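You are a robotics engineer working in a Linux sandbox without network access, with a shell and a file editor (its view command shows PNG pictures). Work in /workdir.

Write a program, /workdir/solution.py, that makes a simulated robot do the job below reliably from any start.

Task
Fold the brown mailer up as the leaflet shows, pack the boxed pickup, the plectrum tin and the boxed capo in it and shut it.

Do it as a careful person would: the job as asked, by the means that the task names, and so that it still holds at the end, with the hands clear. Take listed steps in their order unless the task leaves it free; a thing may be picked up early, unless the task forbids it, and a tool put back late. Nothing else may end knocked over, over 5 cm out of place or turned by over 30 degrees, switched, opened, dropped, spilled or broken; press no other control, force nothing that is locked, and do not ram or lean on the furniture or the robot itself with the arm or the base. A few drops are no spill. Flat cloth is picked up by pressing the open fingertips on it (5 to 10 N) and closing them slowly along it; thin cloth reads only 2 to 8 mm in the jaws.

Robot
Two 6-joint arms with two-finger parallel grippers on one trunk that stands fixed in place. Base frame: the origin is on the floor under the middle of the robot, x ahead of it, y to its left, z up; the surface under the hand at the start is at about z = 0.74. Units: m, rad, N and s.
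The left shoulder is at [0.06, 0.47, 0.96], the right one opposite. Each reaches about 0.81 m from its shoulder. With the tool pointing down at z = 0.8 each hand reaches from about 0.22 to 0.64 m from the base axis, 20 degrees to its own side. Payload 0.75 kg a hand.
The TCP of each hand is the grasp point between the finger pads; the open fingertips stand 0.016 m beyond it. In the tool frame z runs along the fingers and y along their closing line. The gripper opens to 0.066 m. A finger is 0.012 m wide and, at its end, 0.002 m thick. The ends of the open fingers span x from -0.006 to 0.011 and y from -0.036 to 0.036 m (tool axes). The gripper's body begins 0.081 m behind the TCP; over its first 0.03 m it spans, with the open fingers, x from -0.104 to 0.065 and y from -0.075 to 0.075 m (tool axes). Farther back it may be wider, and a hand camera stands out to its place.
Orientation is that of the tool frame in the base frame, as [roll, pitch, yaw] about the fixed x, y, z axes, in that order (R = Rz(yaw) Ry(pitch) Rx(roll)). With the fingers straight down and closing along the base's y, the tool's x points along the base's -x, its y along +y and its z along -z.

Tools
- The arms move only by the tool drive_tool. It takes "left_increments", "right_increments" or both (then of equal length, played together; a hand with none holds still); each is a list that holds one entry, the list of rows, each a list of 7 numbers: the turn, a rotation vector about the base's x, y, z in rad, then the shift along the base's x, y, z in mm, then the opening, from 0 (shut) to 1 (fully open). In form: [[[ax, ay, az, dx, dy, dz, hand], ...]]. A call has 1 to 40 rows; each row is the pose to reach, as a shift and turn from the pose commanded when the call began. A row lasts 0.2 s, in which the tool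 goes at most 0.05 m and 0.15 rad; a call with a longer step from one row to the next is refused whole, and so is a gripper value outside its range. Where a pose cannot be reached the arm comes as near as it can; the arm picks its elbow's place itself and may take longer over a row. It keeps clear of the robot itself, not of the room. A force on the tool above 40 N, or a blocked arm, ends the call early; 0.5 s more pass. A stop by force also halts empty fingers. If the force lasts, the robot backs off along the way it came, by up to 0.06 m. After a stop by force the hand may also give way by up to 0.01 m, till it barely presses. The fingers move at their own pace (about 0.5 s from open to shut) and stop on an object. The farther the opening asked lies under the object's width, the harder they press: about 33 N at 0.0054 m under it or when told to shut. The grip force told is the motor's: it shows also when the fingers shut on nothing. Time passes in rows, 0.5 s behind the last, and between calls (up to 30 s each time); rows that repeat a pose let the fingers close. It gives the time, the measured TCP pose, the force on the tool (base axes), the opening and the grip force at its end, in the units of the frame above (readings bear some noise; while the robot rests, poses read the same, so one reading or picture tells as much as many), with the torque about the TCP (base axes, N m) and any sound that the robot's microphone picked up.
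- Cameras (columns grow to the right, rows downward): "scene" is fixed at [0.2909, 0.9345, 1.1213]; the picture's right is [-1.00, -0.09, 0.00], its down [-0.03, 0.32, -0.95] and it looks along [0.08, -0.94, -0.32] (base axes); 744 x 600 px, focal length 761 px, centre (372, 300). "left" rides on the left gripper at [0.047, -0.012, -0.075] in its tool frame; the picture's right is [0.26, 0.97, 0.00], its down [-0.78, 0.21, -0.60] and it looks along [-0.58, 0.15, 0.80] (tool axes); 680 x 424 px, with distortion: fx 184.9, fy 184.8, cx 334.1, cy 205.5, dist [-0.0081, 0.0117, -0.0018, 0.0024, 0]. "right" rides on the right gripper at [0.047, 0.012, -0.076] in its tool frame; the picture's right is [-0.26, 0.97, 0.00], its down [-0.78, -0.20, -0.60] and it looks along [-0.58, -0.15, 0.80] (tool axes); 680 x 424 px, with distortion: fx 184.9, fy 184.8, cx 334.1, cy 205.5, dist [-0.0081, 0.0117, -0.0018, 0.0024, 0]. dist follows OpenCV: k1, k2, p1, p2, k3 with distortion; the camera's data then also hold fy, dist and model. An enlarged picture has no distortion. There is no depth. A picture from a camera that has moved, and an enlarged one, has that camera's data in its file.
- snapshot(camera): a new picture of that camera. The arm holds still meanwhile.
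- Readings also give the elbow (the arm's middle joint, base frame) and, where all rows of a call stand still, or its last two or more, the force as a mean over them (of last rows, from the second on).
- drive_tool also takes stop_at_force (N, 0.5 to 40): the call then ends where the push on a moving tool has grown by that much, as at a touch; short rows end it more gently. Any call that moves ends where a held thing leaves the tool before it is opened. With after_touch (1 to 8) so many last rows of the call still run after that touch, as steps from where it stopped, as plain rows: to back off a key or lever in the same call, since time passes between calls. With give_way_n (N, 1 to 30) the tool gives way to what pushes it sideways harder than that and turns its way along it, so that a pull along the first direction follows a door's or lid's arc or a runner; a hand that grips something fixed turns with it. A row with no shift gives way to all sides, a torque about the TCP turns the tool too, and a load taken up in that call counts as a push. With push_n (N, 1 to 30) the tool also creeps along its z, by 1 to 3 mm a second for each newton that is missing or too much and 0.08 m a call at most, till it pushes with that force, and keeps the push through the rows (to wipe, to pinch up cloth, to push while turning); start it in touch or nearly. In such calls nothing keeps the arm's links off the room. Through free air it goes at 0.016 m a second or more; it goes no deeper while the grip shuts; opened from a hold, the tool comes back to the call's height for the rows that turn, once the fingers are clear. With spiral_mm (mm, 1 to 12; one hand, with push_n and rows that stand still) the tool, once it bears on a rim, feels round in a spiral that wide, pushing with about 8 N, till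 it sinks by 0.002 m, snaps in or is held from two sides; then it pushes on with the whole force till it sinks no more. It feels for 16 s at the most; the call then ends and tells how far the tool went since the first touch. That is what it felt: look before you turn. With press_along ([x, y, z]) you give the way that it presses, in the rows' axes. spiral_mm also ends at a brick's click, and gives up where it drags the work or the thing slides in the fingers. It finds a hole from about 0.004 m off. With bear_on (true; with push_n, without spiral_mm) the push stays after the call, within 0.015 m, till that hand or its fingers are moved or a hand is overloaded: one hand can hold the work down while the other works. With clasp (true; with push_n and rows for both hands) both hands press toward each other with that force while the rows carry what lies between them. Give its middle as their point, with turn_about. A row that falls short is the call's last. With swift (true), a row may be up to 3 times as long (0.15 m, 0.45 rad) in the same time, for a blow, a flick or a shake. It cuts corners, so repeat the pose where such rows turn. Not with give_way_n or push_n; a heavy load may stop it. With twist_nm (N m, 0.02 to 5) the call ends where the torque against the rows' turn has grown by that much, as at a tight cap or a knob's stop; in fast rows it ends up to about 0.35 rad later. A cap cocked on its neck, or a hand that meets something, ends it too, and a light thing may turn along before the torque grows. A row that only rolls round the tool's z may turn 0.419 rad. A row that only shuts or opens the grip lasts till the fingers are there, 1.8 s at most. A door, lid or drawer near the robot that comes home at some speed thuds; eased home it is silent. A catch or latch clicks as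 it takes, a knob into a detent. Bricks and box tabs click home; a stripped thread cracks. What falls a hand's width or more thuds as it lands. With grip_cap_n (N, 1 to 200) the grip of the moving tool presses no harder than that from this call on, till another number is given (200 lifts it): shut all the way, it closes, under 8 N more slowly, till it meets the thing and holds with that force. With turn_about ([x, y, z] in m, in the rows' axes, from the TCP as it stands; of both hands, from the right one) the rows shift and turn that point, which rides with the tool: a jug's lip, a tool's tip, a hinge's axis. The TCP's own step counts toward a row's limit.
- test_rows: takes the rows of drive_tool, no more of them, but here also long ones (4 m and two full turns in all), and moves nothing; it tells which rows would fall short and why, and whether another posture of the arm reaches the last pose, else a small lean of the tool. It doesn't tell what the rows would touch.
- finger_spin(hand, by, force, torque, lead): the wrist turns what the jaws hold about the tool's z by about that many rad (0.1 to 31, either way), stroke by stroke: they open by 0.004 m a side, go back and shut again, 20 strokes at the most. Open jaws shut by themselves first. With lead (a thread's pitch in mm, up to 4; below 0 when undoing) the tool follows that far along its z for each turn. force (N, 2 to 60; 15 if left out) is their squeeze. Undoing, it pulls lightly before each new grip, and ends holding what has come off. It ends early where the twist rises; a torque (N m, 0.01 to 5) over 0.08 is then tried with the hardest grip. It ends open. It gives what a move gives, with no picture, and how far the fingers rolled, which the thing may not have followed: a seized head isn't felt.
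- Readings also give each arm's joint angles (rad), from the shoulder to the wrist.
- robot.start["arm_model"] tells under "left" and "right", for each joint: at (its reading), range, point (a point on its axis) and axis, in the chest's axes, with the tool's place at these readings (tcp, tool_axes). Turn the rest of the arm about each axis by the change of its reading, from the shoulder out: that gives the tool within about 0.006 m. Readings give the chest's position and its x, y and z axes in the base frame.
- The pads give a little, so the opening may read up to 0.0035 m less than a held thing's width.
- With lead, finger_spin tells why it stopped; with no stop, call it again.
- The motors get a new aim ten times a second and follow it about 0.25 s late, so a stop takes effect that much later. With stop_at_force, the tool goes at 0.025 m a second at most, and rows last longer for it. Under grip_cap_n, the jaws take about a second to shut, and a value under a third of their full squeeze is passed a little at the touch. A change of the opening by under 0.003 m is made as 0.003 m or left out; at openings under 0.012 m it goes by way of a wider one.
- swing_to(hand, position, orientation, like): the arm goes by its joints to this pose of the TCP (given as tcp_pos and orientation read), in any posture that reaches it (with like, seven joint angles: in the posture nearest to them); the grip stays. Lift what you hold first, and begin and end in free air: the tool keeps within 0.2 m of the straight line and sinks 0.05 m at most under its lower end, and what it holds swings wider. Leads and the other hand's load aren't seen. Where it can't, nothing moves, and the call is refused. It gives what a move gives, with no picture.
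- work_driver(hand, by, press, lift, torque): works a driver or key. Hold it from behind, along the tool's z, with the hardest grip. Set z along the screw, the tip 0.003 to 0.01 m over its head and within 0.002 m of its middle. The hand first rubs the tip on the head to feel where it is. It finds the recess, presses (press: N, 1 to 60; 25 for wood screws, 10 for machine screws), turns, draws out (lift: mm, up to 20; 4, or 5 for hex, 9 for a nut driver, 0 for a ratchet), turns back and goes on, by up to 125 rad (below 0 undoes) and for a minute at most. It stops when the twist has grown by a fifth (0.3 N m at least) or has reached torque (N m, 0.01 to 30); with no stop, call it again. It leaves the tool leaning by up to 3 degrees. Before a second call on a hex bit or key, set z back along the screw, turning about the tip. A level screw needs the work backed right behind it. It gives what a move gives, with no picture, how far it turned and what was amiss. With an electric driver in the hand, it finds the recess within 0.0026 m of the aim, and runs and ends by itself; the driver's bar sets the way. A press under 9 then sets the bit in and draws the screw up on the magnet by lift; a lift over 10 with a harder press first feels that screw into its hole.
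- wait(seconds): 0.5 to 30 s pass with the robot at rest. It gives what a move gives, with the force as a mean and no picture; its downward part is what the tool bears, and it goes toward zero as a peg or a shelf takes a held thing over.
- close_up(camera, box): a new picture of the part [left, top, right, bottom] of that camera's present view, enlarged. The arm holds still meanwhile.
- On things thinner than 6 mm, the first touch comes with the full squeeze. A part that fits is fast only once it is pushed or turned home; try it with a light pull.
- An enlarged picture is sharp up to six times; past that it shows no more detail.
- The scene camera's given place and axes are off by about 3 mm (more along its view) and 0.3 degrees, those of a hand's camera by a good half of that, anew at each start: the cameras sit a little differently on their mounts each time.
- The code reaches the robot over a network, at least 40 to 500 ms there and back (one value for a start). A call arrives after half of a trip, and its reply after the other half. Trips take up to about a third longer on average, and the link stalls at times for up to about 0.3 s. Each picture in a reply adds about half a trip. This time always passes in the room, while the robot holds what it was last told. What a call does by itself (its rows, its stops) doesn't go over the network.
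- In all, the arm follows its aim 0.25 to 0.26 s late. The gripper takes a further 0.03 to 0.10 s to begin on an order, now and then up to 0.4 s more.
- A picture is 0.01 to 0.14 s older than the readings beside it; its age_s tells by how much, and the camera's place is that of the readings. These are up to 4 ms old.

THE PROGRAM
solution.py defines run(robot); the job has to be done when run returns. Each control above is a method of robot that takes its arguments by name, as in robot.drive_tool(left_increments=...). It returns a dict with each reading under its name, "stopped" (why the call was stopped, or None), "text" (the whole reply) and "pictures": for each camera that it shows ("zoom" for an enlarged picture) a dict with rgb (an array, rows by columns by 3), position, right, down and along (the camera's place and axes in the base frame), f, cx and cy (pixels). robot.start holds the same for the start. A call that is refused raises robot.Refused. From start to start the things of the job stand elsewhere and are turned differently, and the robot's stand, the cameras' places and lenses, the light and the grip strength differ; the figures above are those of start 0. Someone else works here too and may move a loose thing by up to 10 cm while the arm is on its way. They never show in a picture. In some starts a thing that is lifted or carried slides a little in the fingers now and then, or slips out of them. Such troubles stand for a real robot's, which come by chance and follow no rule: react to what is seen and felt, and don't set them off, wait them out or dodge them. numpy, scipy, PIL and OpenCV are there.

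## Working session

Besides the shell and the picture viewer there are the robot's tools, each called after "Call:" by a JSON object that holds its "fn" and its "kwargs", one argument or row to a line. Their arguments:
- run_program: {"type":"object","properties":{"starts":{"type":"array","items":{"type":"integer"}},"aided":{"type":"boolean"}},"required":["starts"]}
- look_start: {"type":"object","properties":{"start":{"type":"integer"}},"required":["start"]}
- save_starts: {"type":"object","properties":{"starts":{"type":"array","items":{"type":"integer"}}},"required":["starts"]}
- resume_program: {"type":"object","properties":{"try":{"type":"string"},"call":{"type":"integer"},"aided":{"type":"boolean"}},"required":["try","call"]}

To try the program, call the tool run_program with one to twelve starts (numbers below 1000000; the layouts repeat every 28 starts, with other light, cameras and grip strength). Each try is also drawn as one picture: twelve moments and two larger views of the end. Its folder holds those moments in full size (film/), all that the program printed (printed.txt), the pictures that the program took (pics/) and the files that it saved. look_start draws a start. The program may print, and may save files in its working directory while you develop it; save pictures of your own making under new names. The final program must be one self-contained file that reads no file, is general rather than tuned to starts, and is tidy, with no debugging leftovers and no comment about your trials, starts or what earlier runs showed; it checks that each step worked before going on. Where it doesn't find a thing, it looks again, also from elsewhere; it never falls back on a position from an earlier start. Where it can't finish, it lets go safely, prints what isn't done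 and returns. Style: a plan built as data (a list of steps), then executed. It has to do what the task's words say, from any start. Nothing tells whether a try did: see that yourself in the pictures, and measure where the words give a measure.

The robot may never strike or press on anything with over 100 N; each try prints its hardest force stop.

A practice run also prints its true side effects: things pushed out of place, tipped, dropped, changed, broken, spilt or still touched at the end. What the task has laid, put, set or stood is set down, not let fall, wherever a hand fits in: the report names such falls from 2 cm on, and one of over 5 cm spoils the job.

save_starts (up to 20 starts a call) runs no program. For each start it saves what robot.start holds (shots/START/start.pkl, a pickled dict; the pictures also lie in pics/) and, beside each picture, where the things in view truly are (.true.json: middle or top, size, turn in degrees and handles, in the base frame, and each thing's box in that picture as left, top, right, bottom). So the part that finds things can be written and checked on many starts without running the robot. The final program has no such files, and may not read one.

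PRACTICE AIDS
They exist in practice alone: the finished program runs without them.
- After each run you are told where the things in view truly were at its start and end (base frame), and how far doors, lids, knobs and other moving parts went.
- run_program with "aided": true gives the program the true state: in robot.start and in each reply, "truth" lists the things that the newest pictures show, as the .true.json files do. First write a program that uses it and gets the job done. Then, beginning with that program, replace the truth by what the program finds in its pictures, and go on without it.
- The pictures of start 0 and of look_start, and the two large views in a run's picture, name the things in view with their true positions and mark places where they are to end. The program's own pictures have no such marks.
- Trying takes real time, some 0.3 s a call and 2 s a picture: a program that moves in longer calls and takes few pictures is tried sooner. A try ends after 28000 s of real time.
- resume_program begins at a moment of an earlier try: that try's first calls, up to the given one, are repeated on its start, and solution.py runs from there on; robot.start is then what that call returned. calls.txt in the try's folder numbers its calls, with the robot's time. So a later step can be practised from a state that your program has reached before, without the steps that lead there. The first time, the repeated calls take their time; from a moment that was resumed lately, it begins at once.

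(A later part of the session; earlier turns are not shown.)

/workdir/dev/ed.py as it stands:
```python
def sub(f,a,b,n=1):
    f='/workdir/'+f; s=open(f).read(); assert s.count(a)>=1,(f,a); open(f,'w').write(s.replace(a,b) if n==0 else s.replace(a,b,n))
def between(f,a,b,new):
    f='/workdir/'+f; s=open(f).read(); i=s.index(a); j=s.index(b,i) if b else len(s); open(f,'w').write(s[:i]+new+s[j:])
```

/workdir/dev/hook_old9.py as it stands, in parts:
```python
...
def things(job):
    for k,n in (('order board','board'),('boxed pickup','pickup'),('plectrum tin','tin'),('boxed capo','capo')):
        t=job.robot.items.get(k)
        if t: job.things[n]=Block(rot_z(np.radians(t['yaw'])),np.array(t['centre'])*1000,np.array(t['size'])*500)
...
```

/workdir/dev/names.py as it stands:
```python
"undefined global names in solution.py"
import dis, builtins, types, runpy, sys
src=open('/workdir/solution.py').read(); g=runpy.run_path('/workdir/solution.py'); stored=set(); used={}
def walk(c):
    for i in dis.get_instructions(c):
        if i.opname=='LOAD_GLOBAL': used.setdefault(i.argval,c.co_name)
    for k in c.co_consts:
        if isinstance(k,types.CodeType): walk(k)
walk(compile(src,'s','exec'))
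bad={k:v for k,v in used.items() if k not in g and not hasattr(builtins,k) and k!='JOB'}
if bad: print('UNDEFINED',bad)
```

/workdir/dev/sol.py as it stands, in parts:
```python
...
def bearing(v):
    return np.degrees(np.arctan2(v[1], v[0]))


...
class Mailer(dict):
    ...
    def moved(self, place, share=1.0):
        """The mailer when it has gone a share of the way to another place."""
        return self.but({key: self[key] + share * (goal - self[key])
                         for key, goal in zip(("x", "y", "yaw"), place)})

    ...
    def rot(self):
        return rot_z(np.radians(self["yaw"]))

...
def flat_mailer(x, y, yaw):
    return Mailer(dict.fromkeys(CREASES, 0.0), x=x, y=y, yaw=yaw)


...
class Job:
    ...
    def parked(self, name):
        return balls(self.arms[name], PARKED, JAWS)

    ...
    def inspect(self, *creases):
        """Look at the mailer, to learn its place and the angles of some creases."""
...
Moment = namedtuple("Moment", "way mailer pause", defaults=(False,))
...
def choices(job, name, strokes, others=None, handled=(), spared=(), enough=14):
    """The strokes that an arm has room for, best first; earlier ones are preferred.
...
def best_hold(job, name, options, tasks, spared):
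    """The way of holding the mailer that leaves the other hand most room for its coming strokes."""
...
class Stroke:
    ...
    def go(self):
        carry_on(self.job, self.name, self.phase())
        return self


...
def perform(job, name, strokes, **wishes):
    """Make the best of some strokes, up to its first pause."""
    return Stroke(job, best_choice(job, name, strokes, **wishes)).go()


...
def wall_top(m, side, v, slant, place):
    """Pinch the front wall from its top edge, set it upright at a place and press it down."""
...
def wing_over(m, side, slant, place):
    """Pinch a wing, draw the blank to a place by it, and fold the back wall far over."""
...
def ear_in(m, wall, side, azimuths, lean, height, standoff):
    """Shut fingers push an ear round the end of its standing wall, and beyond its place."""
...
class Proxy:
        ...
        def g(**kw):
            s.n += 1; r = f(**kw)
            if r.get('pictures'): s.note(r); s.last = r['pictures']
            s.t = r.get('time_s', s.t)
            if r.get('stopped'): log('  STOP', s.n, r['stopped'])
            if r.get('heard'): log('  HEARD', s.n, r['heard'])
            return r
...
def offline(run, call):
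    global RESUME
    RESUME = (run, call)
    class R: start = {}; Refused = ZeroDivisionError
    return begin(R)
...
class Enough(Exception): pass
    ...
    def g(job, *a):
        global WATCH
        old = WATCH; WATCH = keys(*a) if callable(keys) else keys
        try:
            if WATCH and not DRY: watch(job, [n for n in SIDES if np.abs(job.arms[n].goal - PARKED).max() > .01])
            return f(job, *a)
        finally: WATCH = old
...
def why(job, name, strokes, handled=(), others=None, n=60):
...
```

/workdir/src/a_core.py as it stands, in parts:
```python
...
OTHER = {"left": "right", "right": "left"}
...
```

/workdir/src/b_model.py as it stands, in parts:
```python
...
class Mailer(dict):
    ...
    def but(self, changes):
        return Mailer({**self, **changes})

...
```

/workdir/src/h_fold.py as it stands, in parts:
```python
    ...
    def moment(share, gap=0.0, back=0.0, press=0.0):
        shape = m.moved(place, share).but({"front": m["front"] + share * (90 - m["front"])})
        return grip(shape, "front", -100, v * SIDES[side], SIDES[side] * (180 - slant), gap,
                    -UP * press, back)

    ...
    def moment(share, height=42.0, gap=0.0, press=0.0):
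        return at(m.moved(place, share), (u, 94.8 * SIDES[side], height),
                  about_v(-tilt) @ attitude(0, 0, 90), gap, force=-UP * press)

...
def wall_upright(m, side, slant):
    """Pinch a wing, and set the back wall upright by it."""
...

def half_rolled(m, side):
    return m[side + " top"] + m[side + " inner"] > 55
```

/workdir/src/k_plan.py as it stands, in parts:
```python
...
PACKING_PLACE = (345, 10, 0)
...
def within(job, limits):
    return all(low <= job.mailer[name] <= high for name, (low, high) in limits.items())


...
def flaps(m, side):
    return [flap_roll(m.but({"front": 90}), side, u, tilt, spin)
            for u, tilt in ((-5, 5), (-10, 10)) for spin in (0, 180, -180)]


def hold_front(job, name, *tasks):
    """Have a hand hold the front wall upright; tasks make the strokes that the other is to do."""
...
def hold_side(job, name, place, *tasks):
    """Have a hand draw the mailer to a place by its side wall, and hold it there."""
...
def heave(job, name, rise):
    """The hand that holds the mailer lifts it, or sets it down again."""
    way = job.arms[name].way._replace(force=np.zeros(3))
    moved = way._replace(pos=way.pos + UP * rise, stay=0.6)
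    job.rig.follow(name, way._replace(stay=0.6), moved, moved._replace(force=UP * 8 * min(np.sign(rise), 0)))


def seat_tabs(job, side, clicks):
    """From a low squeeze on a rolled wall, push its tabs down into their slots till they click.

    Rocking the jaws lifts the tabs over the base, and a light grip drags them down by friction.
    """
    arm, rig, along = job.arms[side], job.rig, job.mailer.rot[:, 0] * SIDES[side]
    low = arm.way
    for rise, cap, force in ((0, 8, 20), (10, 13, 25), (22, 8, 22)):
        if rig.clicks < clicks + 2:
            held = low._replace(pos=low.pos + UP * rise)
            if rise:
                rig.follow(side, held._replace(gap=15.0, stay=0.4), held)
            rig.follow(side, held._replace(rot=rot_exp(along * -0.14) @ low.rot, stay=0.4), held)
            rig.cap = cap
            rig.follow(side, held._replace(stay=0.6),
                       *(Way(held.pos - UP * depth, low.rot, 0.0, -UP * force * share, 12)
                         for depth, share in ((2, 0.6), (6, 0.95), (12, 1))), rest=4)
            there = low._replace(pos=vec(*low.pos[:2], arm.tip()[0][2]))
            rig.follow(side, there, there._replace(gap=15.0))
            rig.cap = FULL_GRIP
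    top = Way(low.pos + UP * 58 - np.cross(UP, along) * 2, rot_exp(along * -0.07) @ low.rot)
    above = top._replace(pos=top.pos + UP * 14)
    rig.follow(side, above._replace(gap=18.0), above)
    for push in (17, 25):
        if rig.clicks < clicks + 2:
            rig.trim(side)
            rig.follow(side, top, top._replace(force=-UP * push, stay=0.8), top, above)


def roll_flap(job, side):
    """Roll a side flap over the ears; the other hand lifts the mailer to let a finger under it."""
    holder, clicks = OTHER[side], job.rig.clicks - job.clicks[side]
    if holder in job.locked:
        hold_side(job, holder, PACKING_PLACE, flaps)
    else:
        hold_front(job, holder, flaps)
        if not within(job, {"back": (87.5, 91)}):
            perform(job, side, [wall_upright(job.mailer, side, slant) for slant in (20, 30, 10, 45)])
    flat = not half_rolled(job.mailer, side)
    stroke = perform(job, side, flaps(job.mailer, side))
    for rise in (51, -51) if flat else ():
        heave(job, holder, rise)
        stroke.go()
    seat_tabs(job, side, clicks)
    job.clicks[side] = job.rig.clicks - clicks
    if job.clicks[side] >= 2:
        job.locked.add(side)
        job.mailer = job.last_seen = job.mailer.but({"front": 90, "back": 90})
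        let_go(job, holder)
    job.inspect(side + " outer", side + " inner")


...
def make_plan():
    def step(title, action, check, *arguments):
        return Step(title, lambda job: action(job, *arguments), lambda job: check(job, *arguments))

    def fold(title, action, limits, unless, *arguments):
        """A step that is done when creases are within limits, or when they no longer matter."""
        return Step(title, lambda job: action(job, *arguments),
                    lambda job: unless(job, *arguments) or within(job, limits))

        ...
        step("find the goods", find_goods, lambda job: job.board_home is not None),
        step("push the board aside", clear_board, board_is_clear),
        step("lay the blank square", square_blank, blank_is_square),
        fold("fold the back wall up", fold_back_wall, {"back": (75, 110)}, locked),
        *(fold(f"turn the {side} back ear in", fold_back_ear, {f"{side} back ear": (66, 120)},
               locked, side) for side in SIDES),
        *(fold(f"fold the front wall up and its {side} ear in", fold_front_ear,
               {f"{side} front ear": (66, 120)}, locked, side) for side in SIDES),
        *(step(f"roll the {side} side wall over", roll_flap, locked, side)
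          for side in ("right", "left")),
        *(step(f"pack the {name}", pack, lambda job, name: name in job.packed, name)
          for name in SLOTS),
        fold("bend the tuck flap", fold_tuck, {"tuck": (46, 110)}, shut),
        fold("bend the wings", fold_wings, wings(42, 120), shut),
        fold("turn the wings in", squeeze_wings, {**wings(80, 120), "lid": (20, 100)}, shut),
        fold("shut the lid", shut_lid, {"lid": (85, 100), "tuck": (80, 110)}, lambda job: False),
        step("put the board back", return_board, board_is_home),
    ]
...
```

```bash
cd /workdir; cat dev/hook.py dev/x.py dev/build.sh dev/dry.sh dev/all.sh; cat src/d_room.py
```

```text
import pickle, os, time, traceback
np.set_printoptions(precision=1, suppress=True, linewidth=200)
SHORT = {"front wall": "front", "back wall": "back", "lid": "lid", "tuck flap": "tuck"}
for _s in SIDES:
    SHORT.update({_s + " inner wall": _s + " inner", _s + " wall top": _s + " top", _s + " outer wall": _s + " outer",
                  _s + " front ear": _s + " front ear", _s + " back ear": _s + " back ear", _s + " lid wing": _s + " wing"})
GOODS_T = {'order board': 'board', 'boxed pickup': 'pickup', 'plectrum tin': 'tin', 'boxed capo': 'capo'}
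def abbr(k): return ''.join(w[0] for w in k.split()).upper() if ' ' in k else k
def mstr(m, keys=None): return ' '.join('%s=%.0f' % (abbr(k), v) for k, v in m.items() if (k in keys if keys else abs(v) >= 1.5))
LOGF = None
def log(*a):
    global LOGF
    if DRY: return print(*a)
    LOGF = LOGF or open('log.txt', 'w'); print(*a, file=LOGF, flush=True)
class Proxy:
    def __init__(s, robot, n=0):
        s.r = robot; s.n = n; s.start = robot.start; s.Refused = robot.Refused; s.true = {}; s.items = {}; s.fresh = set(); s.t = 0; s.last = None; s.views = []; s.note(robot.start)
    def note(s, r):
        s.t = r.get('time_s', s.t)
        for t in r.get('truth') or []:
            n = t['name']
            if n == 'brown mailer':
                s.true.update(x=t['centre'][0] * 1000, y=t['centre'][1] * 1000, yaw=(t['yaw'] + 270) % 360 - 180, z=t['centre'][2] * 1000 - 741, tilt=t['tilt']); s.fresh |= {'x', 'y', 'yaw', 'z', 'tilt'}
            elif 'now' in t:
                k = SHORT.get(n[13:], n); s.true[k] = t['now']; s.fresh.add(k)
            elif n in GOODS_T: s.items[GOODS_T[n]] = t; s.fresh.add(GOODS_T[n])
    def __getattr__(s, k):
        f = getattr(s.r, k)
        def g(**kw):
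            s.n += 1; r = f(**kw)
            if r.get('pictures'): s.note(r); s.last = r['pictures']
            s.t = r.get('time_s', s.t)
            if r.get('stopped'): log('  STOP', s.n, r['stopped'])
            if r.get('heard'): log('  HEARD', s.n, r['heard'])
            return r
        return g
def arms_state(job): return {n: {k: (tuple(v) if k == 'way' else v) for k, v in a.__dict__.items()} for n, a in job.arms.items()}
def cp(job, label):
    if DRY: return print('== %s t=%.0f' % (label, job.robot.t))
    d = dict(arms=arms_state(job), mailer=job.mailer and dict(job.mailer), things={k: tuple(v) for k, v in job.things.items()}, true=job.robot.true, items=job.robot.items, pics=job.pics0,
             rig={k: getattr(job.rig, k) for k in ('clicks', 'cap', 'caps')}, label=label,
             extra={k: (dict(v) if k == 'last_seen' and v else v) for k, v in job.__dict__.items() if k not in ('robot', 'rig', 'arms', 'cameras', 'mailer', 'things', 'pics0', 'way_back')})
    pickle.dump(d, open('cp_%d.pkl' % job.robot.n, 'wb')); log('== CP', job.robot.n, label, 't=%.0f' % job.robot.t)
def begin(robot):
    if not RESUME:
        job = Job(Proxy(robot)); job.label = None; job.pics0 = {k: v for k, v in robot.start.items() if k != 'truth'}
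        for p in job.pics0['pictures'].values(): p.pop('truth', None)
        return job
    d = pickle.load(open('/workdir/runs/%s/cp_%d.pkl' % RESUME, 'rb'))
    p = Proxy(robot, RESUME[1]); p.start = d['pics']; p.true = d['true']; p.items = d['items']; job = Job(p); job.pics0 = d['pics']
    for n, a in job.arms.items(): a.__dict__.update({k: v for k, v in d['arms'][n].items() if k != 'limits'}); a.way = Way(*a.way)
    job.mailer = d['mailer'] and Mailer(d['mailer']); job.things = {k: Block(*v) for k, v in d['things'].items()}; job.__dict__.update(d['extra']); job.rig.__dict__.update(d.get('rig', {})); job.label = d.get('label'); job.calibrated = True; job.last_seen = Mailer(job.last_seen or job.mailer)
    return job
def zoom(job, tag='', uvw=(0, 0, 60), size=460):
    if DRY: return
    p = job.pics0['pictures']['scene']; d = job.mailer.point(*uvw) / 1000 - p['position']; z = d @ p['along']
    x = p['f'] * (d @ p['right']) / z + p['cx']; y = p['f'] * (d @ p['down']) / z + p['cy']; h = min(size / 2000 * p['f'] / z, 299)
    x = np.clip(x, h * 1.24, 744 - h * 1.24); y = np.clip(y, h, 600 - h); job.robot.fresh = set()
    job.robot.close_up(camera='scene', box=[int(x - h * 1.24), int(y - h), int(x + h * 1.24), int(y + h)])
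    log(' ', job.robot.n, tag, 'T:', mstr({k: v for k, v in job.robot.true.items() if k in job.robot.fresh}))
def explain(job, name, stroke, bent=1, rolls=(0, 1)):
    arm = job.arms[name]
    for roll in [(np.eye(3), HALF_ROLL)[i] for i in rolls]:
        print(' roll')
        for way, mailer, _ in stroke:
            q = arm.solve(way._replace(rot=way.rot @ roll), bent)
            if q is None: print('   unreach', mailer.local(way.pos)); continue
            sp = balls(arm, q, way.gap); a = from_blocks(sp, stack(FURNITURE[1:] + list(job.things.values()))); b = from_blocks(sp, stack(FURNITURE[:1] + panel_blocks(mailer)))
            print('  ', mailer.local(way.pos).round(), np.round(q, 2).tolist(), 'around %.0f #%d card %.0f #%d' % (a.min(), a.argmin(), b[18:].min(), b[18:].argmin() + 18), 'other %.0f' % from_balls(sp, job.standing(OTHER[name])).min())
def offline(run, call):
    global RESUME
    RESUME = (run, call)
    class R: start = {}; Refused = ZeroDivisionError
    return begin(R)
def desc(c):
    w, m, _ = c.stroke[min(2, len(c.stroke) - 1)]; z = -w.rot[:, 2] @ m.rot; y = w.rot[:, 1] @ m.rot
    return '%s %.0f at %s lean %.0f az %.0f close %.0f q345 %s' % (c.name, c.score, m.local(w.pos).round(), np.degrees(np.arccos(np.clip(z[2], -1, 1))), bearing(z), bearing(y), c.start[3:].round(1))
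def sc(job, name, st, others=None): return ' '.join('%.0f%s' % (x.score, '+-'[int(x.start[4] < 0)]) for x in choices(job, name, [st], others, enough=99)) or '.'
_si = Stroke.__init__
def _sinit(self, job, c): log('   ', job.robot.n, desc(c)); _si(self, job, c)
Stroke.__init__ = _sinit
_snap = Job.snap
def _s(self, name):
    v = _snap(self, name); o = self.arms[OTHER[name]]; p = self.robot.last[name]
    v.raw = dict(name=name, joints=v.joints, hidden=balls(o, o.joints, o.gap), gap=self.arms[name].gap, n=self.robot.n,
                 picture={k: (cv2.imencode('.png', x)[1] if k == 'rgb' else x) for k, x in p.items() if k != 'truth'})
    self.robot.views.append(v); del self.robot.views[:-20]
    return v
Job.snap = _s
def record(job, kind, views, focus, **more):
    d = dict(kind=kind, views=[v.raw for v in views], focus=focus, prior=dict(job.mailer or {}), true=dict(job.robot.true), fresh=set(job.robot.fresh), items=dict(job.robot.items),
             things={k: tuple(v) for k, v in job.things.items()}, holding=dict(job.holding), calib={n: (a.offset, a.camera_shift) for n, a in job.arms.items()}, gauge=getattr(job, 'gauge', None)); d.update(more)
    pickle.dump(d, open('obs_%04d.pkl' % job.robot.n, 'wb'))
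def gauge(job):
    if not hasattr(job, 'gauge') and 'x' in job.robot.true: job.gauge = {k: job.mailer[k] - job.robot.true[k] for k in PLACE}
_insp = Job.inspect
def _inspect(job, *creases):
    if DRY: job.look_round(job.glances([c for c in creases if c in job.loose()], 3)); return
    prior = job.mailer; job.robot.fresh = set(); job.robot.views = []; last = job.last_seen
    try: _insp(job, *creases)
    finally:
        views = job.robot.views; t, fresh, m = job.robot.true, job.robot.fresh, job.mailer; gauge(job); g = getattr(job, 'gauge', {})
        if RECORD: record(job, 'inspect', views, creases, prior=dict(prior), result=dict(m), last=dict(last), locked=set(job.locked))
        off = ['%s %.0f/%.0f' % (abbr(k), m[k], t[k] + g.get(k, 0)) for k in list(PLACE) + job.loose() if k in fresh and 'inner' not in k and abs(m[k] - t[k] - g.get(k, 0)) > {'x': 4, 'y': 4, 'yaw': 2, 'back': 3}.get(k, 7)]
        log('  look', job.robot.n, 'v%d a%.2f' % (len(views), agreement(views, m) if views else 0), mstr(m, list(creases) + list(PLACE)), 'moved', np.subtract(m.place, prior.place).round().astype(int), *(['OFF'] + off if off else []))
Job.inspect = _inspect
_loc = Job.locate
def _locate(job, names, *expected):
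    if DRY:
        for n in names:
            if n not in job.things: job.things[n] = Block(job.mailer.rot, job.mailer.point(0, SLOTS[n], 12), SIZES[n] / 2)
        job.look_at('right', expected[0], (210, 300)); return
    job.robot.fresh = set(); job.robot.views = []; gauge(job)
    try: _loc(job, names, *expected)
    finally:
        if RECORD: record(job, 'goods', job.robot.views, names)
        T = job.robot.items
        log('  goods', job.robot.n, 'v%d' % len(job.robot.views), *('%s %s %.0f%s' % (n, b.centre[:2].round().astype(int), bearing(b.rot[:, 0]), ' e%.0f' % np.linalg.norm(b.centre - np.array(T[n]['centre']) * 1000) if n in T else '') for n, b in job.things.items() if n in names))
Job.locate = _locate
_conf = Job.confirm
def _confirm(job, view):
    if DRY: return
    if RECORD: record(job, 'confirm', [view], ())
    _conf(job, view)
Job.confirm = _confirm
_settle = settle
def settle(views, name, block, reach):
    if DRY: return block, 1.
    b, s = _settle(views, name, block, reach)
    if len(views) == 1:
        log('    settle', JOB.robot.n, name, '%.2f' % s, (b.centre - block.centre) @ block.rot, np.degrees(rot_log(block.rot.T @ b.rot)), 'gap %.1f' % JOB.arms['right'].gap)
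        if RECORD and reach[4]: record(JOB, 'inhand', views, (name,), block=tuple(block))
    return b, s
RECORD = True
DRY = False; CONFIRM = False; RESUME = None
class Enough(Exception): pass
def run_plan(job, last=None, limit=3, skip=()):
    plan = make_plan(); titles = [s.title for s in plan]; n = Counter()
    def wrapped(step):
        def action(job):
            n[step.title] += 1
            if n[step.title] > limit: raise Enough('gave up: ' + step.title)
            cp(job, 'before ' + step.title + ' x%d' % n[step.title]); step.action(job)
        return step._replace(action=action)
    try: left = execute(job, [wrapped(s) for s in plan[:titles.index(last) + 1 if last else None] if s.title not in skip]); left = left and 'gave up: ' + left.title
    except Enough as e: left = e
    cp(job, 'end'); print('*', left or 'DONE', {k: v for k, v in n.items() if v > 1}, mstr(job.robot.true))
_play = Rig.play
def _pl(self, stations, rest=1):
    try: _play(self, stations, rest)
    finally:
        if WATCH and not DRY: watch(JOB, list(stations))
Rig.play = _pl
def watch(job, names):
    r = job.rig.reply; m = job.mailer
    log('     .', job.robot.n, *('%s tip %s want %s gap %.1f/%.0f F %s' % (n[0], m.local(job.arms[n].tip()[0]).round().astype(int), m.local(job.arms[n].way.pos).round().astype(int), job.arms[n].gap, job.arms[n].way.gap, np.round(r[n + '_contact_force']).astype(int)) for n in names))
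    if WATCH is not True:
        job.robot.fresh = set(); job.robot.snapshot(camera='scene'); log('        T', mstr({k: v for k, v in job.robot.true.items() if k in job.robot.fresh}, WATCH + ['x', 'y', 'yaw']))
def watched(name, keys=True):
    f = globals()[name]
    def g(job, *a):
        global WATCH
        old = WATCH; WATCH = keys(*a) if callable(keys) else keys
        try:
            if WATCH and not DRY: watch(job, [n for n in SIDES if np.abs(job.arms[n].goal - PARKED).max() > .01])
            return f(job, *a)
        finally: WATCH = old
    globals()[name] = g
WATCH = None
def scene_raw(job):
    p = job.robot.snapshot(camera='scene')['pictures']['scene']
    return dict(hidden=np.concatenate([balls(a, a.joints, a.gap) for a in job.arms.values()]), picture={k: (cv2.imencode('.png', x)[1] if k == 'rgb' else x) for k, x in p.items() if k != 'truth'})
def run(robot):
    global JOB
    job = JOB = begin(robot)
    try: experiment(job)
    except Exception: print(traceback.format_exc()[-700:])
def dry(job=None):
    "run the experiment without physics"
    global DRY, survey
    DRY = True; job = job or offline(*RESUME)
    def play(stations, rest=1, **o):
        job.robot.t += .2 * (max(len(job.arms[n].commands(p)) for n, p in stations.items()) + rest) + .8
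        for n in stations: job.arms[n].joints = job.arms[n].goal
        job.rig.clicks += 2
        if 'right' in stations: job.arms['right'].gap = GAPS.get(job.robot.t * 0, 0)
    def swing(n, q): a = job.arms[n]; a.joints = a.goal = q; a.way = Way(*a.tip(q), a.way.gap); a.sent = a.chain(q)[:2]
    job.rig.play = play; job.rig.swing = swing; job.snap = lambda name: None
    class Any(float):
        def __sub__(s, o): return 0.
    GAPS = {0: Any()}
    c0 = time.time()
    try: experiment(job)
    except Exception: print(traceback.format_exc()[-700:])
    print('cpu %.0f s, robot %.0f s' % (time.time() - c0, job.robot.t)); return job
def fake(start):
    "a job for dry runs, from a saved start and its truth"
    global RESUME
    import json
    RESUME = None; st = pickle.load(open('/workdir/shots/%d/start.pkl' % start, 'rb'))
    st['truth'] = [t for c in ('scene', 'left', 'right') for t in json.load(open('/workdir/shots/%d/pics/000_%s.true.json' % (start, c)))['things']]
    class R: Refused = ZeroDivisionError
    R.start = st; job = begin(R); t = job.robot.true; job.mailer = flat_mailer(t['x'], t['y'], t['yaw'])
    job.things = {n: Block(rot_z(np.radians(t['yaw'])), np.array(t['centre']) * 1000, np.array(t['size']) * 500) for n, t in job.robot.items.items()}
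    if 'board' not in job.things:
        P = np.array([b.centre for b in job.things.values()]); d = np.linalg.svd(P - P.mean(0))[2][0]
        job.things['board'] = Block(about_w(bearing(d) + 90), vec(*P.mean(0)[:2], 744), vec(65, 120, 4))
    for a in job.arms.values(): a.joints = PARKED; a.halt()
    job.calibrated = True; job.last_seen = job.mailer
    return job
def why(job, name, strokes, handled=(), others=None, n=60):
    "for each option the worst moment"
    arm = job.arms[name]; around = FURNITURE[1:] + [b for k, b in job.things.items() if k not in handled]; others = job.standing(OTHER[name]) if others is None else others
    for k, stroke in enumerate(list(strokes)[:n]):
        out = []
        for roll in (np.eye(3), HALF_ROLL):
            worst = (99, ''); last = None
            for i, (way, mailer, _) in enumerate(stroke):
                q = arm.solve(way._replace(rot=way.rot @ roll), 1)
                if q is None: worst = (-999, 'unreach@%d' % i); break
                if last is not None and np.abs(q - last).max() > 1.3: worst = (-999, 'jump@%d j%d' % (i, np.abs(q - last).argmax())); break
                last = q; sp = balls(arm, q, way.gap); B = FURNITURE[:1] + panel_blocks(mailer)
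                a = [(from_blocks(sp, stack([b])).min() + 5, 'around%d#%d@%d' % (j, from_blocks(sp, stack([b])).argmin(), i)) for j, b in enumerate(around)]
                a += [(from_blocks(sp[18:], stack([b])).min() + 5, '%s#%d@%d' % (abbr((['table'] + NAMES)[j]), from_blocks(sp[18:], stack([b])).argmin() + 18, i)) for j, b in enumerate(B)]
                a += [(from_balls(sp, others).min(), 'other@%d' % i), (120 * min((q - arm.limits[0]).min(), (arm.limits[1] - q).min()), 'limit@%d' % i), (72 * (q[2] - arm.crook - .13), 'elbow@%d' % i), (72 * (abs(q[4]) - .2), 'wrist@%d' % i)]
                worst = min(worst, *a)
            out.append('%.0f %s' % worst)
        if DRY or k < 6: log("     opt", k, " | ".join(out))
_bc = best_choice
def best_choice(job, name, strokes, **w):
    try: return _bc(job, name, strokes, **w)
    except Failed:
        if not getattr(job, 'told', 0): why(job, name, strokes, w.get('handled', ())); job.told = 1
        raise
_co = carry_on
def stepwise(keys, test):
    "play strokes moment by moment, with the truth after each"
    global carry_on
    def carry_on(job, name, moments):
        global WATCH
        if DRY or not test(job, name, moments): return _co(job, name, moments)
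        old = WATCH; WATCH = keys
        try:
            for moment in moments: _co(job, name, [moment])
        finally: WATCH = old
def experiment(job):
    watched('seat_tabs', lambda side, c: [side + ' ' + k for k in ('outer', 'top', 'inner')] + ['front', 'back']); run_plan(job, limit=4)
#!/bin/sh
# build.sh [experiment files...] : concatenate src + extras into solution.py
cd /workdir
python3 - "$@" <<'P'
import sys,glob
parts=[open(f).read().rstrip('\n') for f in sorted(glob.glob('src/*.py'))+sys.argv[1:]]
s='\n\n\n'.join(p.lstrip('\n') for p in parts)+'\n'
open('solution.py','w').write(s); open('dev/sol.py','w').write(s)
compile(s,'solution.py','exec')
P
python3 dev/names.py
#!/bin/sh
# dry.sh [start]
cd /workdir; sh dev/build.sh dev/hook.py dev/x.py && cd dev && if [ -n "$1" ]; then python3 -c "import sol; sol.dry(sol.fake($1))"; else python3 -c "import sol; sol.dry()"; fi
#!/bin/sh
cd /workdir; sh dev/build.sh dev/hook.py dev/x.py; cd dev
one() { python3 -c "import sol; sol.dry(sol.fake($1))" > /tmp/dry_$1.txt 2>&1; }
for s in ${@:-$(seq 0 27)}; do echo $s; done | xargs -P 2 -I{} sh -c 'python3 -c "import sol; sol.dry(sol.fake({}))" > /tmp/dry_{}.txt 2>&1'
for s in ${@:-$(seq 0 27)}; do echo "$s: $(grep -E '^    0 (left|right)' /tmp/dry_$s.txt | awk '{printf "%s ", $3}') $(grep -E '^\*|no room|no free|cannot|Error' /tmp/dry_$s.txt | uniq | head -2 | tr '\n' ' ') $(tail -1 /tmp/dry_$s.txt)"; done
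# ------------------------------------------------------------------ keeping clear

PARKED = vec(0, -0.3, 1.3, 0, 1.9, 0)
REARED = {1: vec(0, -0.1, 1.9, 0, 0.8, 0), -1: vec(0, 0.1, 1.7, 0, -0.7, 0)}
Block = namedtuple("Block", "rot centre half")
FURNITURE = [Block(np.eye(3), vec(400, 0, TABLE - 100), vec(900, 1200, 100)),
             Block(np.eye(3), vec(-20, 0, 633), vec(200, 1200, 200)),
             Block(rot_y(0.35), vec(780, 150, 830), vec(90, 380, 190))]

# Balls (x, y, z, radius; tool axes) that enclose the gripper's body and one finger when shut.
BODY_BALLS = np.array([(0, y, -90, 25) for y in (-60, -20, 20, 60)]
                      + [(48, 0, -84, 24), (-45, 0, -110, 24), (-89, 0, -117, 36),
                         (-8, 0, -130, 36), (-4, 0, -185, 42)], float)
FINGER_BALLS = np.array([(3, 1, 11, 5), (2, 4, 0, 8), (-4, 8, -14, 9), (7, 8, -14, 8),
                         (-10, 12, -32, 11), (8, 12, -32, 11), (-14, 16, -52, 14),
                         (13, 16, -52, 14), (-1, 16, -70, 17)], float)
PANEL_LOW = np.array([(*panel.outline.min(axis=0), -CARD / 2) for panel in PANELS.values()])
PANEL_HIGH = np.array([(*panel.outline.max(axis=0), CARD / 2) for panel in PANELS.values()])


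def balls(arm, q, gap):
    """Rows (x, y, z, radius) of balls around the fingers (first), the hand and the arm."""
    pos, rot, _, points = arm.chain(q + arm.offset)
    finger = FINGER_BALLS + vec(0, gap / 2, 0, 0)
    hand = np.concatenate([finger, finger * vec(1, -1, 1, 1), BODY_BALLS])
    t = np.linspace(0, 1, 6)[:, None]
    links = [points[3] + t * (points[2] - points[3]), points[2] + t * (points[1] - points[2])]
    return np.column_stack([np.concatenate([pos + hand[:, :3] @ rot.T] + links),
                            np.concatenate([hand[:, 3], np.full(12, 42.0)])])


def stack(blocks):
    return Block(*map(np.array, zip(*blocks)))


def from_blocks(spheres, blocks):
    """For each ball, its distance from the nearest of some stacked blocks."""
    local = np.abs((spheres[None, :, :3] - blocks.centre[:, None]) @ blocks.rot)
    return (np.linalg.norm(np.maximum(local - blocks.half[:, None], 0), axis=2).min(axis=0)
            - spheres[:, 3])


def from_balls(spheres, others):
    return (cdist(spheres[:, :3], others[:, :3]) - others[:, 3]).min(axis=1) - spheres[:, 3] - 10


def panel_blocks(mailer):
    rots, shifts = mailer.frames()
    centres = carry((rots, shifts), np.arange(len(NAMES)), (PANEL_LOW + PANEL_HIGH) / 2)
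    return list(map(Block, rots, centres, (PANEL_HIGH - PANEL_LOW) / 2))


class Room:
    """What one arm has to keep clear of: blocks, and the other arm where it stands."""

    def __init__(self, arm, other, blocks):
        self.arm, self.blocks = arm, stack(blocks)
        self.other = balls(other, other.goal, other.way.gap)

    def clearance(self, q, gap):
        spheres = balls(self.arm, q, gap)
        return min(from_blocks(spheres, self.blocks).min(), from_balls(spheres, self.other).min())

    def passable(self, a, b, gap, margin):
        """Whether the straight way from one posture to another keeps a margin all along."""
        length, t = np.abs(b - a) @ vec(650, 650, 520, 240, 240, 110) + 1, 0.0
        ends = [min(self.clearance(q, gap) - 2, margin) for q in (a, b)]
        while t < 1:
            needed = min(margin, ends[0] + t * length / 8, ends[1] + (1 - t) * length / 8)
            spare = self.clearance(a + t * (b - a), gap) - needed
            if spare < 0:
                return False
            t += max(spare, 12) / length
        return True

    def nearby(self, q, target, random):
        """A posture at random near another: with the hand drawn up and in, or towards a target."""
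        if random.random() < 0.5:
            pos, rot = self.arm.tip(q)
            away = unit(self.arm.shoulder - pos) + UP * 0.7 - rot[:, 2] * 0.5
            step = random.normal(away, 0.7) * random.uniform(15, 90)
            return self.arm.solve(Way(pos + step, rot), np.sign(q[4]))
        step = random.normal(vec(0, -0.5, 0, 0, 0, 0), 1) * random.uniform(0.05, 0.35)
        return np.clip(q + (target - q) * random.random() * 0.7 + step, *self.arm.limits)

    def route(self, start, goal, gap, margin=22):
        """Postures that lead from one posture to another."""
        if self.passable(start, goal, gap, margin):
            return [goal]
        random, trees = np.random.default_rng(0), ([[start]], [[goal]])
        for attempt in range(1500):
            grown, facing = trees[attempt % 2], trees[1 - attempt % 2]
            branch = grown[random.integers(len(grown)) if random.random() < 0.5 else 0]
            q = self.nearby(branch[-1], facing[0][0], random)
            if (q is None or q[4] * np.sign(goal[4]) < 0.25 or abs(q[0]) > 1.45
                    or self.clearance(q, gap) < min(margin, self.clearance(branch[-1], gap)) + 5
                    or not self.passable(branch[-1], q, gap, margin)):
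                continue
            grown.append(branch + [q])
            for other in sorted(facing, key=lambda path: np.abs(path[-1] - q).sum())[:2]:
                if self.passable(q, other[-1], gap, margin):
                    path = grown[-1] + other[::-1]
                    return self.tightened(path[::-1] if attempt % 2 else path, gap, margin)[1:]
        raise Failed(f"no free way for the {self.arm.name} arm")

    def tightened(self, path, gap, margin):
        """A path with its needless corners left out and the others drawn in."""
        for _ in range(3):
            for i in range(len(path) - 2, 0, -1):
                before, corner, after = path[i - 1:i + 2]
                if self.passable(before, after, gap, margin):
                    del path[i]
                    continue
                for share in (0.6, 0.3):
                    q = corner + share * ((before + after) / 2 - corner)
                    if (self.clearance(q, gap) > margin + 5 and self.passable(before, q, gap, margin)
                            and self.passable(q, after, gap, margin)):
                        path[i] = q
                        break
        return path
```

```bash
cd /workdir
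python3 - <<'P'
import sys; sys.path.insert(0,'dev')
from ed import *
sub('src/h_fold.py','''def half_rolled(m, side):''','''def flap_lift(roll, side):
    """The beginning of a roll and the way back, which leave a flap standing off the table."""
    rest = roll[0].mailer.but({side + " outer": 26})
    return roll[:7] + [Moment(moment.way._replace(force=np.zeros(3)), rest) for moment in roll[5::-1]]


def half_rolled(m, side):''')
between('src/k_plan.py','def roll_flap(job, side):','    seat_tabs(job, side, clicks)','''def hold_for_flap(job, side):
    if OTHER[side] in job.locked:
        hold_side(job, OTHER[side], PACKING_PLACE, flaps)
    else:
        hold_front(job, OTHER[side], flaps)


def lift_flap(job, side):
    """Bend a side flap up a little; the other hand lifts the mailer to let a finger under it."""
    hold_for_flap(job, side)
    stroke = perform(job, side, [flap_lift(roll, side) for roll in flaps(job.mailer, side)])
    for rise in (51, -51):
        heave(job, OTHER[side], rise)
        stroke.go()
    job.inspect(side + " outer", "back")


def roll_flap(job, side):
    """Roll a side flap over the ears, which lie low enough only while the back wall is upright."""
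    holder, clicks = OTHER[side], job.rig.clicks - job.clicks[side]
    hold_for_flap(job, side)
    for _ in range(2):
        if not job.locked and not within(job, {"back": (87.5, 92)}):
            perform(job, side, [wall_upright(job.mailer, side, slant) for slant in (20, 30, 10, 45)])
            job.inspect("back")
    stroke = perform(job, side, flaps(job.mailer, side))
    while stroke.moments:
        stroke.go()
''')
sub('src/k_plan.py','''        *(step(f"roll the {side} side wall over", roll_flap, locked, side)
          for side in ("right", "left")),''','''        *(entry for side in ("right", "left") for entry in (
            fold(f"lift the {side} side flap", lift_flap, {f"{side} outer": (13, 100)}, locked, side),
            step(f"roll the {side} side wall over", roll_flap, locked, side))),''')
P
cat dev/ed.py dev/obs.py dev/vd.py dev/ev.py; sed -n '/^def roll_flap/,/^def bring/p' src/k_plan.py
```

```text
def sub(f,a,b,n=1):
    f='/workdir/'+f; s=open(f).read(); assert s.count(a)>=1,(f,a); open(f,'w').write(s.replace(a,b) if n==0 else s.replace(a,b,n))
def between(f,a,b,new):
    f='/workdir/'+f; s=open(f).read(); i=s.index(a); j=s.index(b,i) if b else len(s); open(f,'w').write(s[:i]+new+s[j:])
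import sys,glob,pickle; sys.path.insert(0,'/workdir/dev')
from sol import *
def show(run,a=0,b=9999):
    for f in sorted(glob.glob(f'/workdir/runs/{run}/obs_*.pkl')):
        n=int(f[-8:-4])
        if a<=n<=b:
            d=pickle.load(open(f,'rb')); print(n,d['kind'],''.join(v['name'][0] for v in d['views']),mstr({k:v for k,v in d['true'].items() if k in d['fresh']}))
if __name__=='__main__': show(sys.argv[1],*map(int,sys.argv[2:]))
def load(run,n):
    d=pickle.load(open(f'/workdir/runs/{run}/obs_{n:04d}.pkl','rb'))
    st=pickle.load(open(sorted(glob.glob(f'/workdir/runs/{run}/cp_*.pkl'))[0],'rb'))['pics']
    arms={k:Arm(k,st) for k in SIDES}
    for k,a in arms.items(): View(st['pictures'][k],a); a.offset,a.camera_shift=d['calib'][k]
    V=[]
    for r in d['views']:
        a=arms[r['name']]; a.joints=r['joints']; a.gap=r['gap']; p=dict(r['picture']); p['rgb']=cv2.imdecode(p['rgb'],1)
        V.append(View(p,a,r['hidden'])); V[-1].raw=p['rgb']
    d['V']=V; d['arms']=arms; d['prior']=Mailer(d['prior']); t=d['true']
    d['T']=d['prior'].but({k:t[k] for k in CREASES if k in d['fresh']}).but({k:t[k]+(d['gauge'] or {}).get(k,0) for k in PLACE if k in d['fresh']})
    return d
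def draw(v,*ms,gamma=.7):
    im=np.ascontiguousarray((255*(v.raw/255.)**gamma).astype(np.uint8)[:,:,::-1])
    for m,c in zip(ms,((0,255,0),(0,0,255),(255,255,0))):
        pan,pts=v.edges(m)[:2]
        for p in v.project(carry(m.frames(),pan,pts)): cv2.circle(im,tuple(np.int32(p.round())),1,c,-1)
    return im
def sheet(ims,cols=3,out='/workdir/dev/m.png'):
    ims=ims+[ims[0]*0]*(-len(ims)%cols); cv2.imwrite(out,np.vstack([np.hstack(ims[i:i+cols]) for i in range(0,len(ims),cols)]))
from obs import *
import time
RUNS=[r.split('/')[-1] for r in sorted(glob.glob('/workdir/runs/0[78][3-9]_*')+glob.glob('/workdir/runs/08[1-9]_*')+glob.glob('/workdir/runs/09*')) if glob.glob(r+'/obs_*')]
def index(kind,runs=None):
    for run in runs or RUNS:
        for f in sorted(glob.glob(f'/workdir/runs/{run}/obs_*.pkl')):
            if pickle.load(open(f,'rb'))['kind']==kind: yield run,int(f[-8:-4])
def rays(v,px):
    K=np.array([[v.focus[0],0,v.centre[0]],[0,v.focus[1],v.centre[1]],[0,0,1]]); p=cv2.undistortPoints(px[:,None].astype(np.float32),K,np.array(v.lens))[:,0]
    return np.column_stack([p,np.ones(len(p))])@v.pose()[1].T
from vd import *
import os
from multiprocessing import Pool
cv2.setNumThreads(1)
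def one(a):
    run,n=a; d=load(run,n); t=time.time(); T=fit(d['V'],d['T'],{'x':4.,'y':4.,'yaw':1.5},(6,4,3,3))
    p=d['prior']; lk=[s for s in SIDES if p[s+' outer']>80 and p[s+' inner']>80 and (s+' outer' not in d['focus'] or len(d['focus'])>8) and d['true'].get(s+' outer',0)>80]
    fixed=[c for c in CREASES if lk and (c in('front','back') or (c.split()[0] in lk and 'wing' not in c))]
    loose=[c for c in CREASES if c not in fixed and 'top' not in c]; focus=[c for c in d['focus'] if c in loose]
    G=[p]+[p.but({s+' outer':o,s+' top':.6*i,s+' inner':i}) for s in SIDES if s+' outer' in focus and p[s+' outer']>30 for o,i in((48,70),(0,0))]
    m,doubt=interpret(d['V'],G,focus,loose)
    return run,n,dict(m),dict(T),focus,d['fresh'],agreement(d['V'],m),agreement(d['V'],T),time.time()-t,dict(d['prior']),doubt
def report(R,lim=6):
    E={}
    for run,n,m,T,focus,fresh,a,aT,dt,prior,doubt in R:
        bad=[]
        for k in list(PLACE)+[c for c in focus if c in fresh]:
            e=m[k]-T[k]; kk=k.replace('left ','').replace('right ','')
            if kk=='top': continue
            if kk=='inner': e+=m[k[:-5]+'top']-T[k[:-5]+'top']
            E.setdefault(kk,[]).append(abs(e))
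            if abs(e)>{'x':4,'y':4,'yaw':2,'back':3,'inner':15}.get(kk,lim): bad.append('%s %.0f/%.0f(%.0f)'%(abbr(k)+'?'*(k in doubt),m[k],T[k],prior[k]))
        if bad: print(run[1:3]+run[-3:],n,'a %.2f/%.2f'%(a,aT),'ALL' if len(focus)>8 else '',*bad)
    print({k:(len(v),*np.percentile(v,(50,90)).round(1).tolist()) for k,v in E.items()},'time',np.mean([r[8] for r in R]),'doubts',Counter(abbr(c) for r in R if len(r[4])<6 for c in r[10]),'agree',np.percentile([r[6] for r in R],(0,3,10,50)).round(2).tolist())
if __name__=='__main__':
    L=[a for a in index('inspect') if a[0][:3] in sys.argv[1:]]
    with Pool(2) as p: R=p.map(one,L,4)
    pickle.dump(R,open('/tmp/ev.pkl','wb')); report(R)
def roll_flap(job, side):
    """Roll a side flap over the ears, which lie low enough only while the back wall is upright."""
    holder, clicks = OTHER[side], job.rig.clicks - job.clicks[side]
    hold_for_flap(job, side)
    for _ in range(2):
        if not job.locked and not within(job, {"back": (87.5, 92)}):
            perform(job, side, [wall_upright(job.mailer, side, slant) for slant in (20, 30, 10, 45)])
            job.inspect("back")
    stroke = perform(job, side, flaps(job.mailer, side))
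    while stroke.moments:
        stroke.go()
    seat_tabs(job, side, clicks)
    job.clicks[side] = job.rig.clicks - clicks
    if job.clicks[side] >= 2:
        job.locked.add(side)
        job.mailer = job.last_seen = job.mailer.but({"front": 90, "back": 90})
        let_go(job, holder)
    job.inspect(side + " outer", side + " inner")


def bring(job, place, slack):
```

```bash
cd /workdir; grep -v -E '^     \. |^        T' runs/081_start65/log.txt | tail -22 | cut -c1-220; grep -v -E '^     \. |^        T' runs/081_start67/log.txt | tail -12 | cut -c1-220
```

```text
    74 left 14 at [ 82. 128.   4.] lean 12 az 31 close 90 q345 [-0.3  1.  -0.4]
  look 86 v3 a0.80 LBE=-1 x=315 y=100 yaw=1 moved [-1 -2 -1]
    86 left 14 at [ 82. 128.   4.] lean 12 az 31 close 90 q345 [-0.3  1.  -0.4]
  look 98 v3 a0.77 LBE=34 x=315 y=98 yaw=-0 moved [ 0 -2 -1]
    98 left 15 at [106. 109.  20.] lean 50 az 57 close 90 q345 [-0.9  1.4  0.4]
  look 110 v3 a0.77 back=77 LBE=24 x=308 y=94 yaw=-1 moved [-7 -4 -1]
    110 right 5 at [  93. -118.  146.] lean 71 az -85 close 1 q345 [1.6 1.1 1. ]
    118 left 15 at [-3. 15. 27.] lean 15 az 90 close -0 q345 [-0.3  0.9  1. ]
  look 139 v3 a0.72 back=95 LBE=-37 RBE=-43 x=400 y=97 yaw=2 moved [-14   2   2]
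== CP 139 before turn the left back ear in x1 t=428
    139 right 9 at [-25. -20.   5.] lean 30 az -122 close 148 q345 [0.  0.5 0. ]
    143 left 3 at [100. 121.  22.] lean 56 az 75 close -15 q345 [-1.1  1.3  2.2]
  look 161 v3 a0.83 back=86 LBE=81 RBE=-44 x=397 y=97 yaw=3 moved [-3  0  1]
== CP 161 before turn the right back ear in x1 t=525
  look 171 v3 a0.81 front=-0 back=86 lid=3 tuck=-1 LFE=1 LBE=82 LW=-0 LO=-1 LT=0 LI=6 RFE=3 RBE=-42 RW=0 RO=-0 RT=2 RI=1 x=398 y=97 yaw=3 moved [1 0 0]
== CP 171 before turn the right back ear in x2 t=556
  look 181 v3 a0.92 front=3 back=87 lid=2 tuck=-1 LFE=1 LBE=81 LW=-1 LO=-1 LT=2 LI=4 RFE=2 RBE=-42 RW=1 RO=-1 RT=2 RI=3 x=398 y=97 yaw=4 moved [0 0 0]
== CP 181 before turn the right back ear in x3 t=591
  look 191 v3 a0.82 front=-0 back=86 lid=3 tuck=3 LFE=5 LBE=81 LW=-0 LO=-1 LT=2 LI=7 RFE=1 RBE=-41 RW=1 RO=-1 RT=2 RI=3 x=398 y=98 yaw=4 moved [0 1 0]
== CP 191 before turn the right back ear in x4 t=623
  look 201 v3 a0.86 front=1 back=86 lid=2 tuck=-0 LFE=2 LBE=82 LW=-1 LO=-0 LT=2 LI=2 RFE=2 RBE=-43 RW=-0 RO=-1 RT=2 RI=2 x=397 y=97 yaw=4 moved [-1 -1  0]
== CP 201 end t=654
    158 right 11 at [-25. -20.   5.] lean 30 az -122 close 148 q345 [-0.   0.5  0. ]
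    162 left 5 at [102. 116.  22.] lean 56 az 75 close -15 q345 [-1.   1.3  2.2]
  look 180 v3 a0.79 back=86 LBE=78 RBE=-41 x=399 y=97 yaw=4 moved [-3  0  1]
== CP 180 before turn the right back ear in x1 t=561
  look 190 v3 a0.88 front=1 back=86 lid=1 tuck=-1 LFE=5 LBE=78 LW=-1 LO=2 LT=0 LI=2 RFE=-1 RBE=-46 RW=1 RO=-1 RT=2 RI=2 x=398 y=96 yaw=4 moved [-1 -2  0]
== CP 190 before turn the right back ear in x2 t=594
  look 201 v3 a0.82 front=3 back=88 lid=-1 tuck=-2 LFE=2 LBE=81 LW=-1 LO=3 LT=-1 LI=-1 RFE=1 RBE=-39 RW=-2 RO=1 RT=0 RI=1 x=402 y=96 yaw=4 moved [3 1 0] OFF back 88/85
== CP 201 before turn the right back ear in x3 t=630
  look 211 v3 a0.89 front=2 back=86 lid=1 tuck=-4 LFE=1 LBE=78 LW=-2 LO=1 LT=0 LI=2 RFE=1 RBE=-42 RW=1 RO=0 RT=0 RI=2 x=399 y=98 yaw=4 moved [-2  1  0]
== CP 211 before turn the right back ear in x4 t=667
  look 220 v3 a0.84 front=2 back=86 lid=3 tuck=-6 LFE=2 LBE=80 LW=-3 LO=0 LT=2 LI=3 RFE=-2 RBE=-43 RW=1 RO=0 RT=1 RI=-0 x=400 y=97 yaw=4 moved [ 1 -1  0]
== CP 220 end t=695
```

```bash
cd /workdir; sh dev/build.sh dev/hook.py dev/x.py; cd dev; cat > t_c.py <<'P'
import sol; from sol import *
job=offline('081_start65',161); sol.DRY=True
side='right'
strokes = [ear_in(job.mailer, "back", side, azimuths, lean, height, 6)
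               for lean, height in ((50, 14), (56, 19))
               for azimuths in ((75, 90, 120), (85, 85, 120), (85, 100, 120), (85, 85, 110))]
why(job,side,strokes,others=job.parked('left'))
print({k:(b.centre.round(),round(bearing(b.rot[:,0]))) for k,b in job.things.items()})
print([round(c.score) for c in choices(job,side,strokes,job.parked('left'),enough=99)])
P
python3 t_c.py
```

```text
     opt 0 -999 unreach@0 | -999 unreach@0
     opt 1 -999 unreach@1 | -999 unreach@1
     opt 2 -999 unreach@1 | -999 unreach@1
     opt 3 -999 unreach@1 | -999 unreach@1
     opt 4 -999 unreach@0 | -999 unreach@0
     opt 5 -999 unreach@1 | -999 unreach@1
     opt 6 -999 unreach@1 | -999 unreach@1
     opt 7 -999 unreach@1 | -999 unreach@1
{'board': (array([ 369., -300.,  744.]), 155), 'pickup': (array([ 336., -370.,  758.]), 159), 'tin': (array([ 370., -296.,  756.]), 150), 'capo': (array([ 404., -226.,  756.]), 160)}
[]
```

```bash
cd /workdir/dev; cat > feas.py <<'P'
import sol,sys; from sol import *
from multiprocessing import Pool
job=offline('081_start65',161); sol.DRY=True; base=job.mailer
class Got(Exception): pass
def ph(job,name,what,options,tasks,spared=()): raise Got(best_hold(job,name,options,tasks,spared).score)
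sol.perform_hold=ph; sol.let_go=lambda *a:0
def test(m,f,*a):
    job.mailer=m
    try: f(job,*a)
    except Got as g: return '%2.0f'%g.args[0]
    except Failed: return ' .'
def one(p):
    m=base.moved(p).but({'back':88})
    return '/'.join((test(m.but({'left back ear':-44}),fold_back_ear,'left'),test(m.but({'right back ear':-46}),fold_back_ear,'right'),test(m.but({'right back ear':80,'back':86}),raise_wall,'front')))
if __name__=='__main__':
  xs=(380,390,400,410,420)
  with Pool(2) as P:
    for yaw in (-8,-4,0,4):
        for y in (80,100,120):
            print('yaw %3d y %3d'%(yaw,y),' | '.join(P.map(one,[(x,y,yaw) for x in xs])))
P
time python3 feas.py
```

```text
yaw  -8 y  80 15/ 8/14 | 15/ 9/14 | 15/10/14 | 12/ 8/14 |  7/ 7/14
yaw  -8 y 100 15/ 9/13 | 15/ 8/14 | 15/ 7/14 | 13/ 5/14 |  9/ 4/14
yaw  -8 y 120 15/ 6/11 | 15/ 5/13 | 15/ 4/14 | 15/ 4/14 | 10/ 4/14
yaw  -4 y  80 15/10/ 9 | 15/10/13 | 15/ 9/13 | 15/ 8/13 | 15/12/13
yaw  -4 y 100 15/ 8/ 7 | 15/ 7/11 | 15/ 5/13 | 15/ 4/13 | 15/ 9/13
yaw  -4 y 120 14/ 5/ . | 15/ 4/ 8 | 15/ 4/12 | 15/ 4/13 | 15/ 6/13
yaw   0 y  80 12/12/ . | 12/15/ 8 | 14/14/11 | 15/10/13 | 15/ 6/13
yaw   0 y 100 12/11/ . | 12/14/ 5 | 14/10/ 8 | 15/ 5/11 | 15/ ./13
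yaw   0 y 120 12/10/ . | 12/ 9/ . | 13/ 5/ 6 | 15/ ./ 9 | 15/ ./12
yaw   4 y  80 12/11/ . | 12/ 7/ . | 12/ ./ 5 | 12/ ./11 | 12/ ./13
yaw   4 y 100 12/ 6/ . | 12/ ./ . | 12/ ./ . | 12/ ./ 8 | 12/ ./10
yaw   4 y 120 12/ ./ . | 12/ ./ . | 12/ ./ . | 12/ ./ . | 12/ ./ 7
real	1m30.820s
user	2m45.979s
sys	0m0.095s
```

```bash
cd /workdir/dev; cat > feas2.py <<'P'
import sol,sys; from sol import *
from multiprocessing import Pool
job=offline('081_start65',161); sol.DRY=True; base=job.mailer
def top(name,strokes,others=None):
    c=choices(job,name,strokes,job.parked(OTHER[name]) if others is None else others,enough=99); return '%2.0f'%c[0].score if c else ' .'
def hold(name,place,*tasks):
    try: return '%2.0f'%best_hold(job,name,[wall_top(job.mailer,name,v,slant,place) for slant in (25,35,45,15) for v in (15,30,0,50,65)],[t(job.mailer.moved(place),OTHER[name]) for t in tasks],[name+' front ear']).score
    except Failed: return ' .'
def one(p):
    job.mailer=flat_mailer(308,95,-1).but({'back':77,'left back ear':24})
    a=top('right',[wing_over(job.mailer,'right',s,p) for s in (20,30,10)])
    job.mailer=base.moved(p).but({'back':86,'right back ear':80,'front':62,'left front ear':30})
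    b=hold('right',p,front_ears)
    job.mailer=job.mailer.but({'front':90,'left front ear':88})
    c=hold('left',p,front_ears,flaps)
    job.mailer=job.mailer.but({'right front ear':88,'right outer':26,'back':83})
    d=top('right',[wall_upright(job.mailer,'right',s) for s in (20,30,10,45)])
    return '/'.join((a,b,c,d))
if __name__=='__main__':
  xs=(395,405,415)
  with Pool(2) as P:
    for yaw in (-8,-4,0):
        for y in (85,100):
            print('yaw %3d y %3d'%(yaw,y),' | '.join(P.map(one,[(x,y,yaw) for x in xs])))
P
time python3 feas2.py
```

```text
yaw  -8 y  85  4/ 6/ 9/15 | -1/15/ 8/15 |  0/15/ 5/15
yaw  -8 y 100  7/ 6/10/15 |  2/15/ 8/15 |  0/15/ 8/15
yaw  -4 y  85  5/10/ 4/15 | 12/10/ 4/15 |  9/10/ 6/15
yaw  -4 y 100  5/10/ 8/15 | 10/10/ 7/15 | 11/12/ 8/15
yaw   0 y  85  8/10/ 6/15 |  9/10/ 6/15 |  6/10/ 6/15
yaw   0 y 100  9/10/ 9/15 |  6/10/ 7/15 |  3/10/ 7/15
real	0m16.864s
user	0m27.085s
sys	0m0.088s
```

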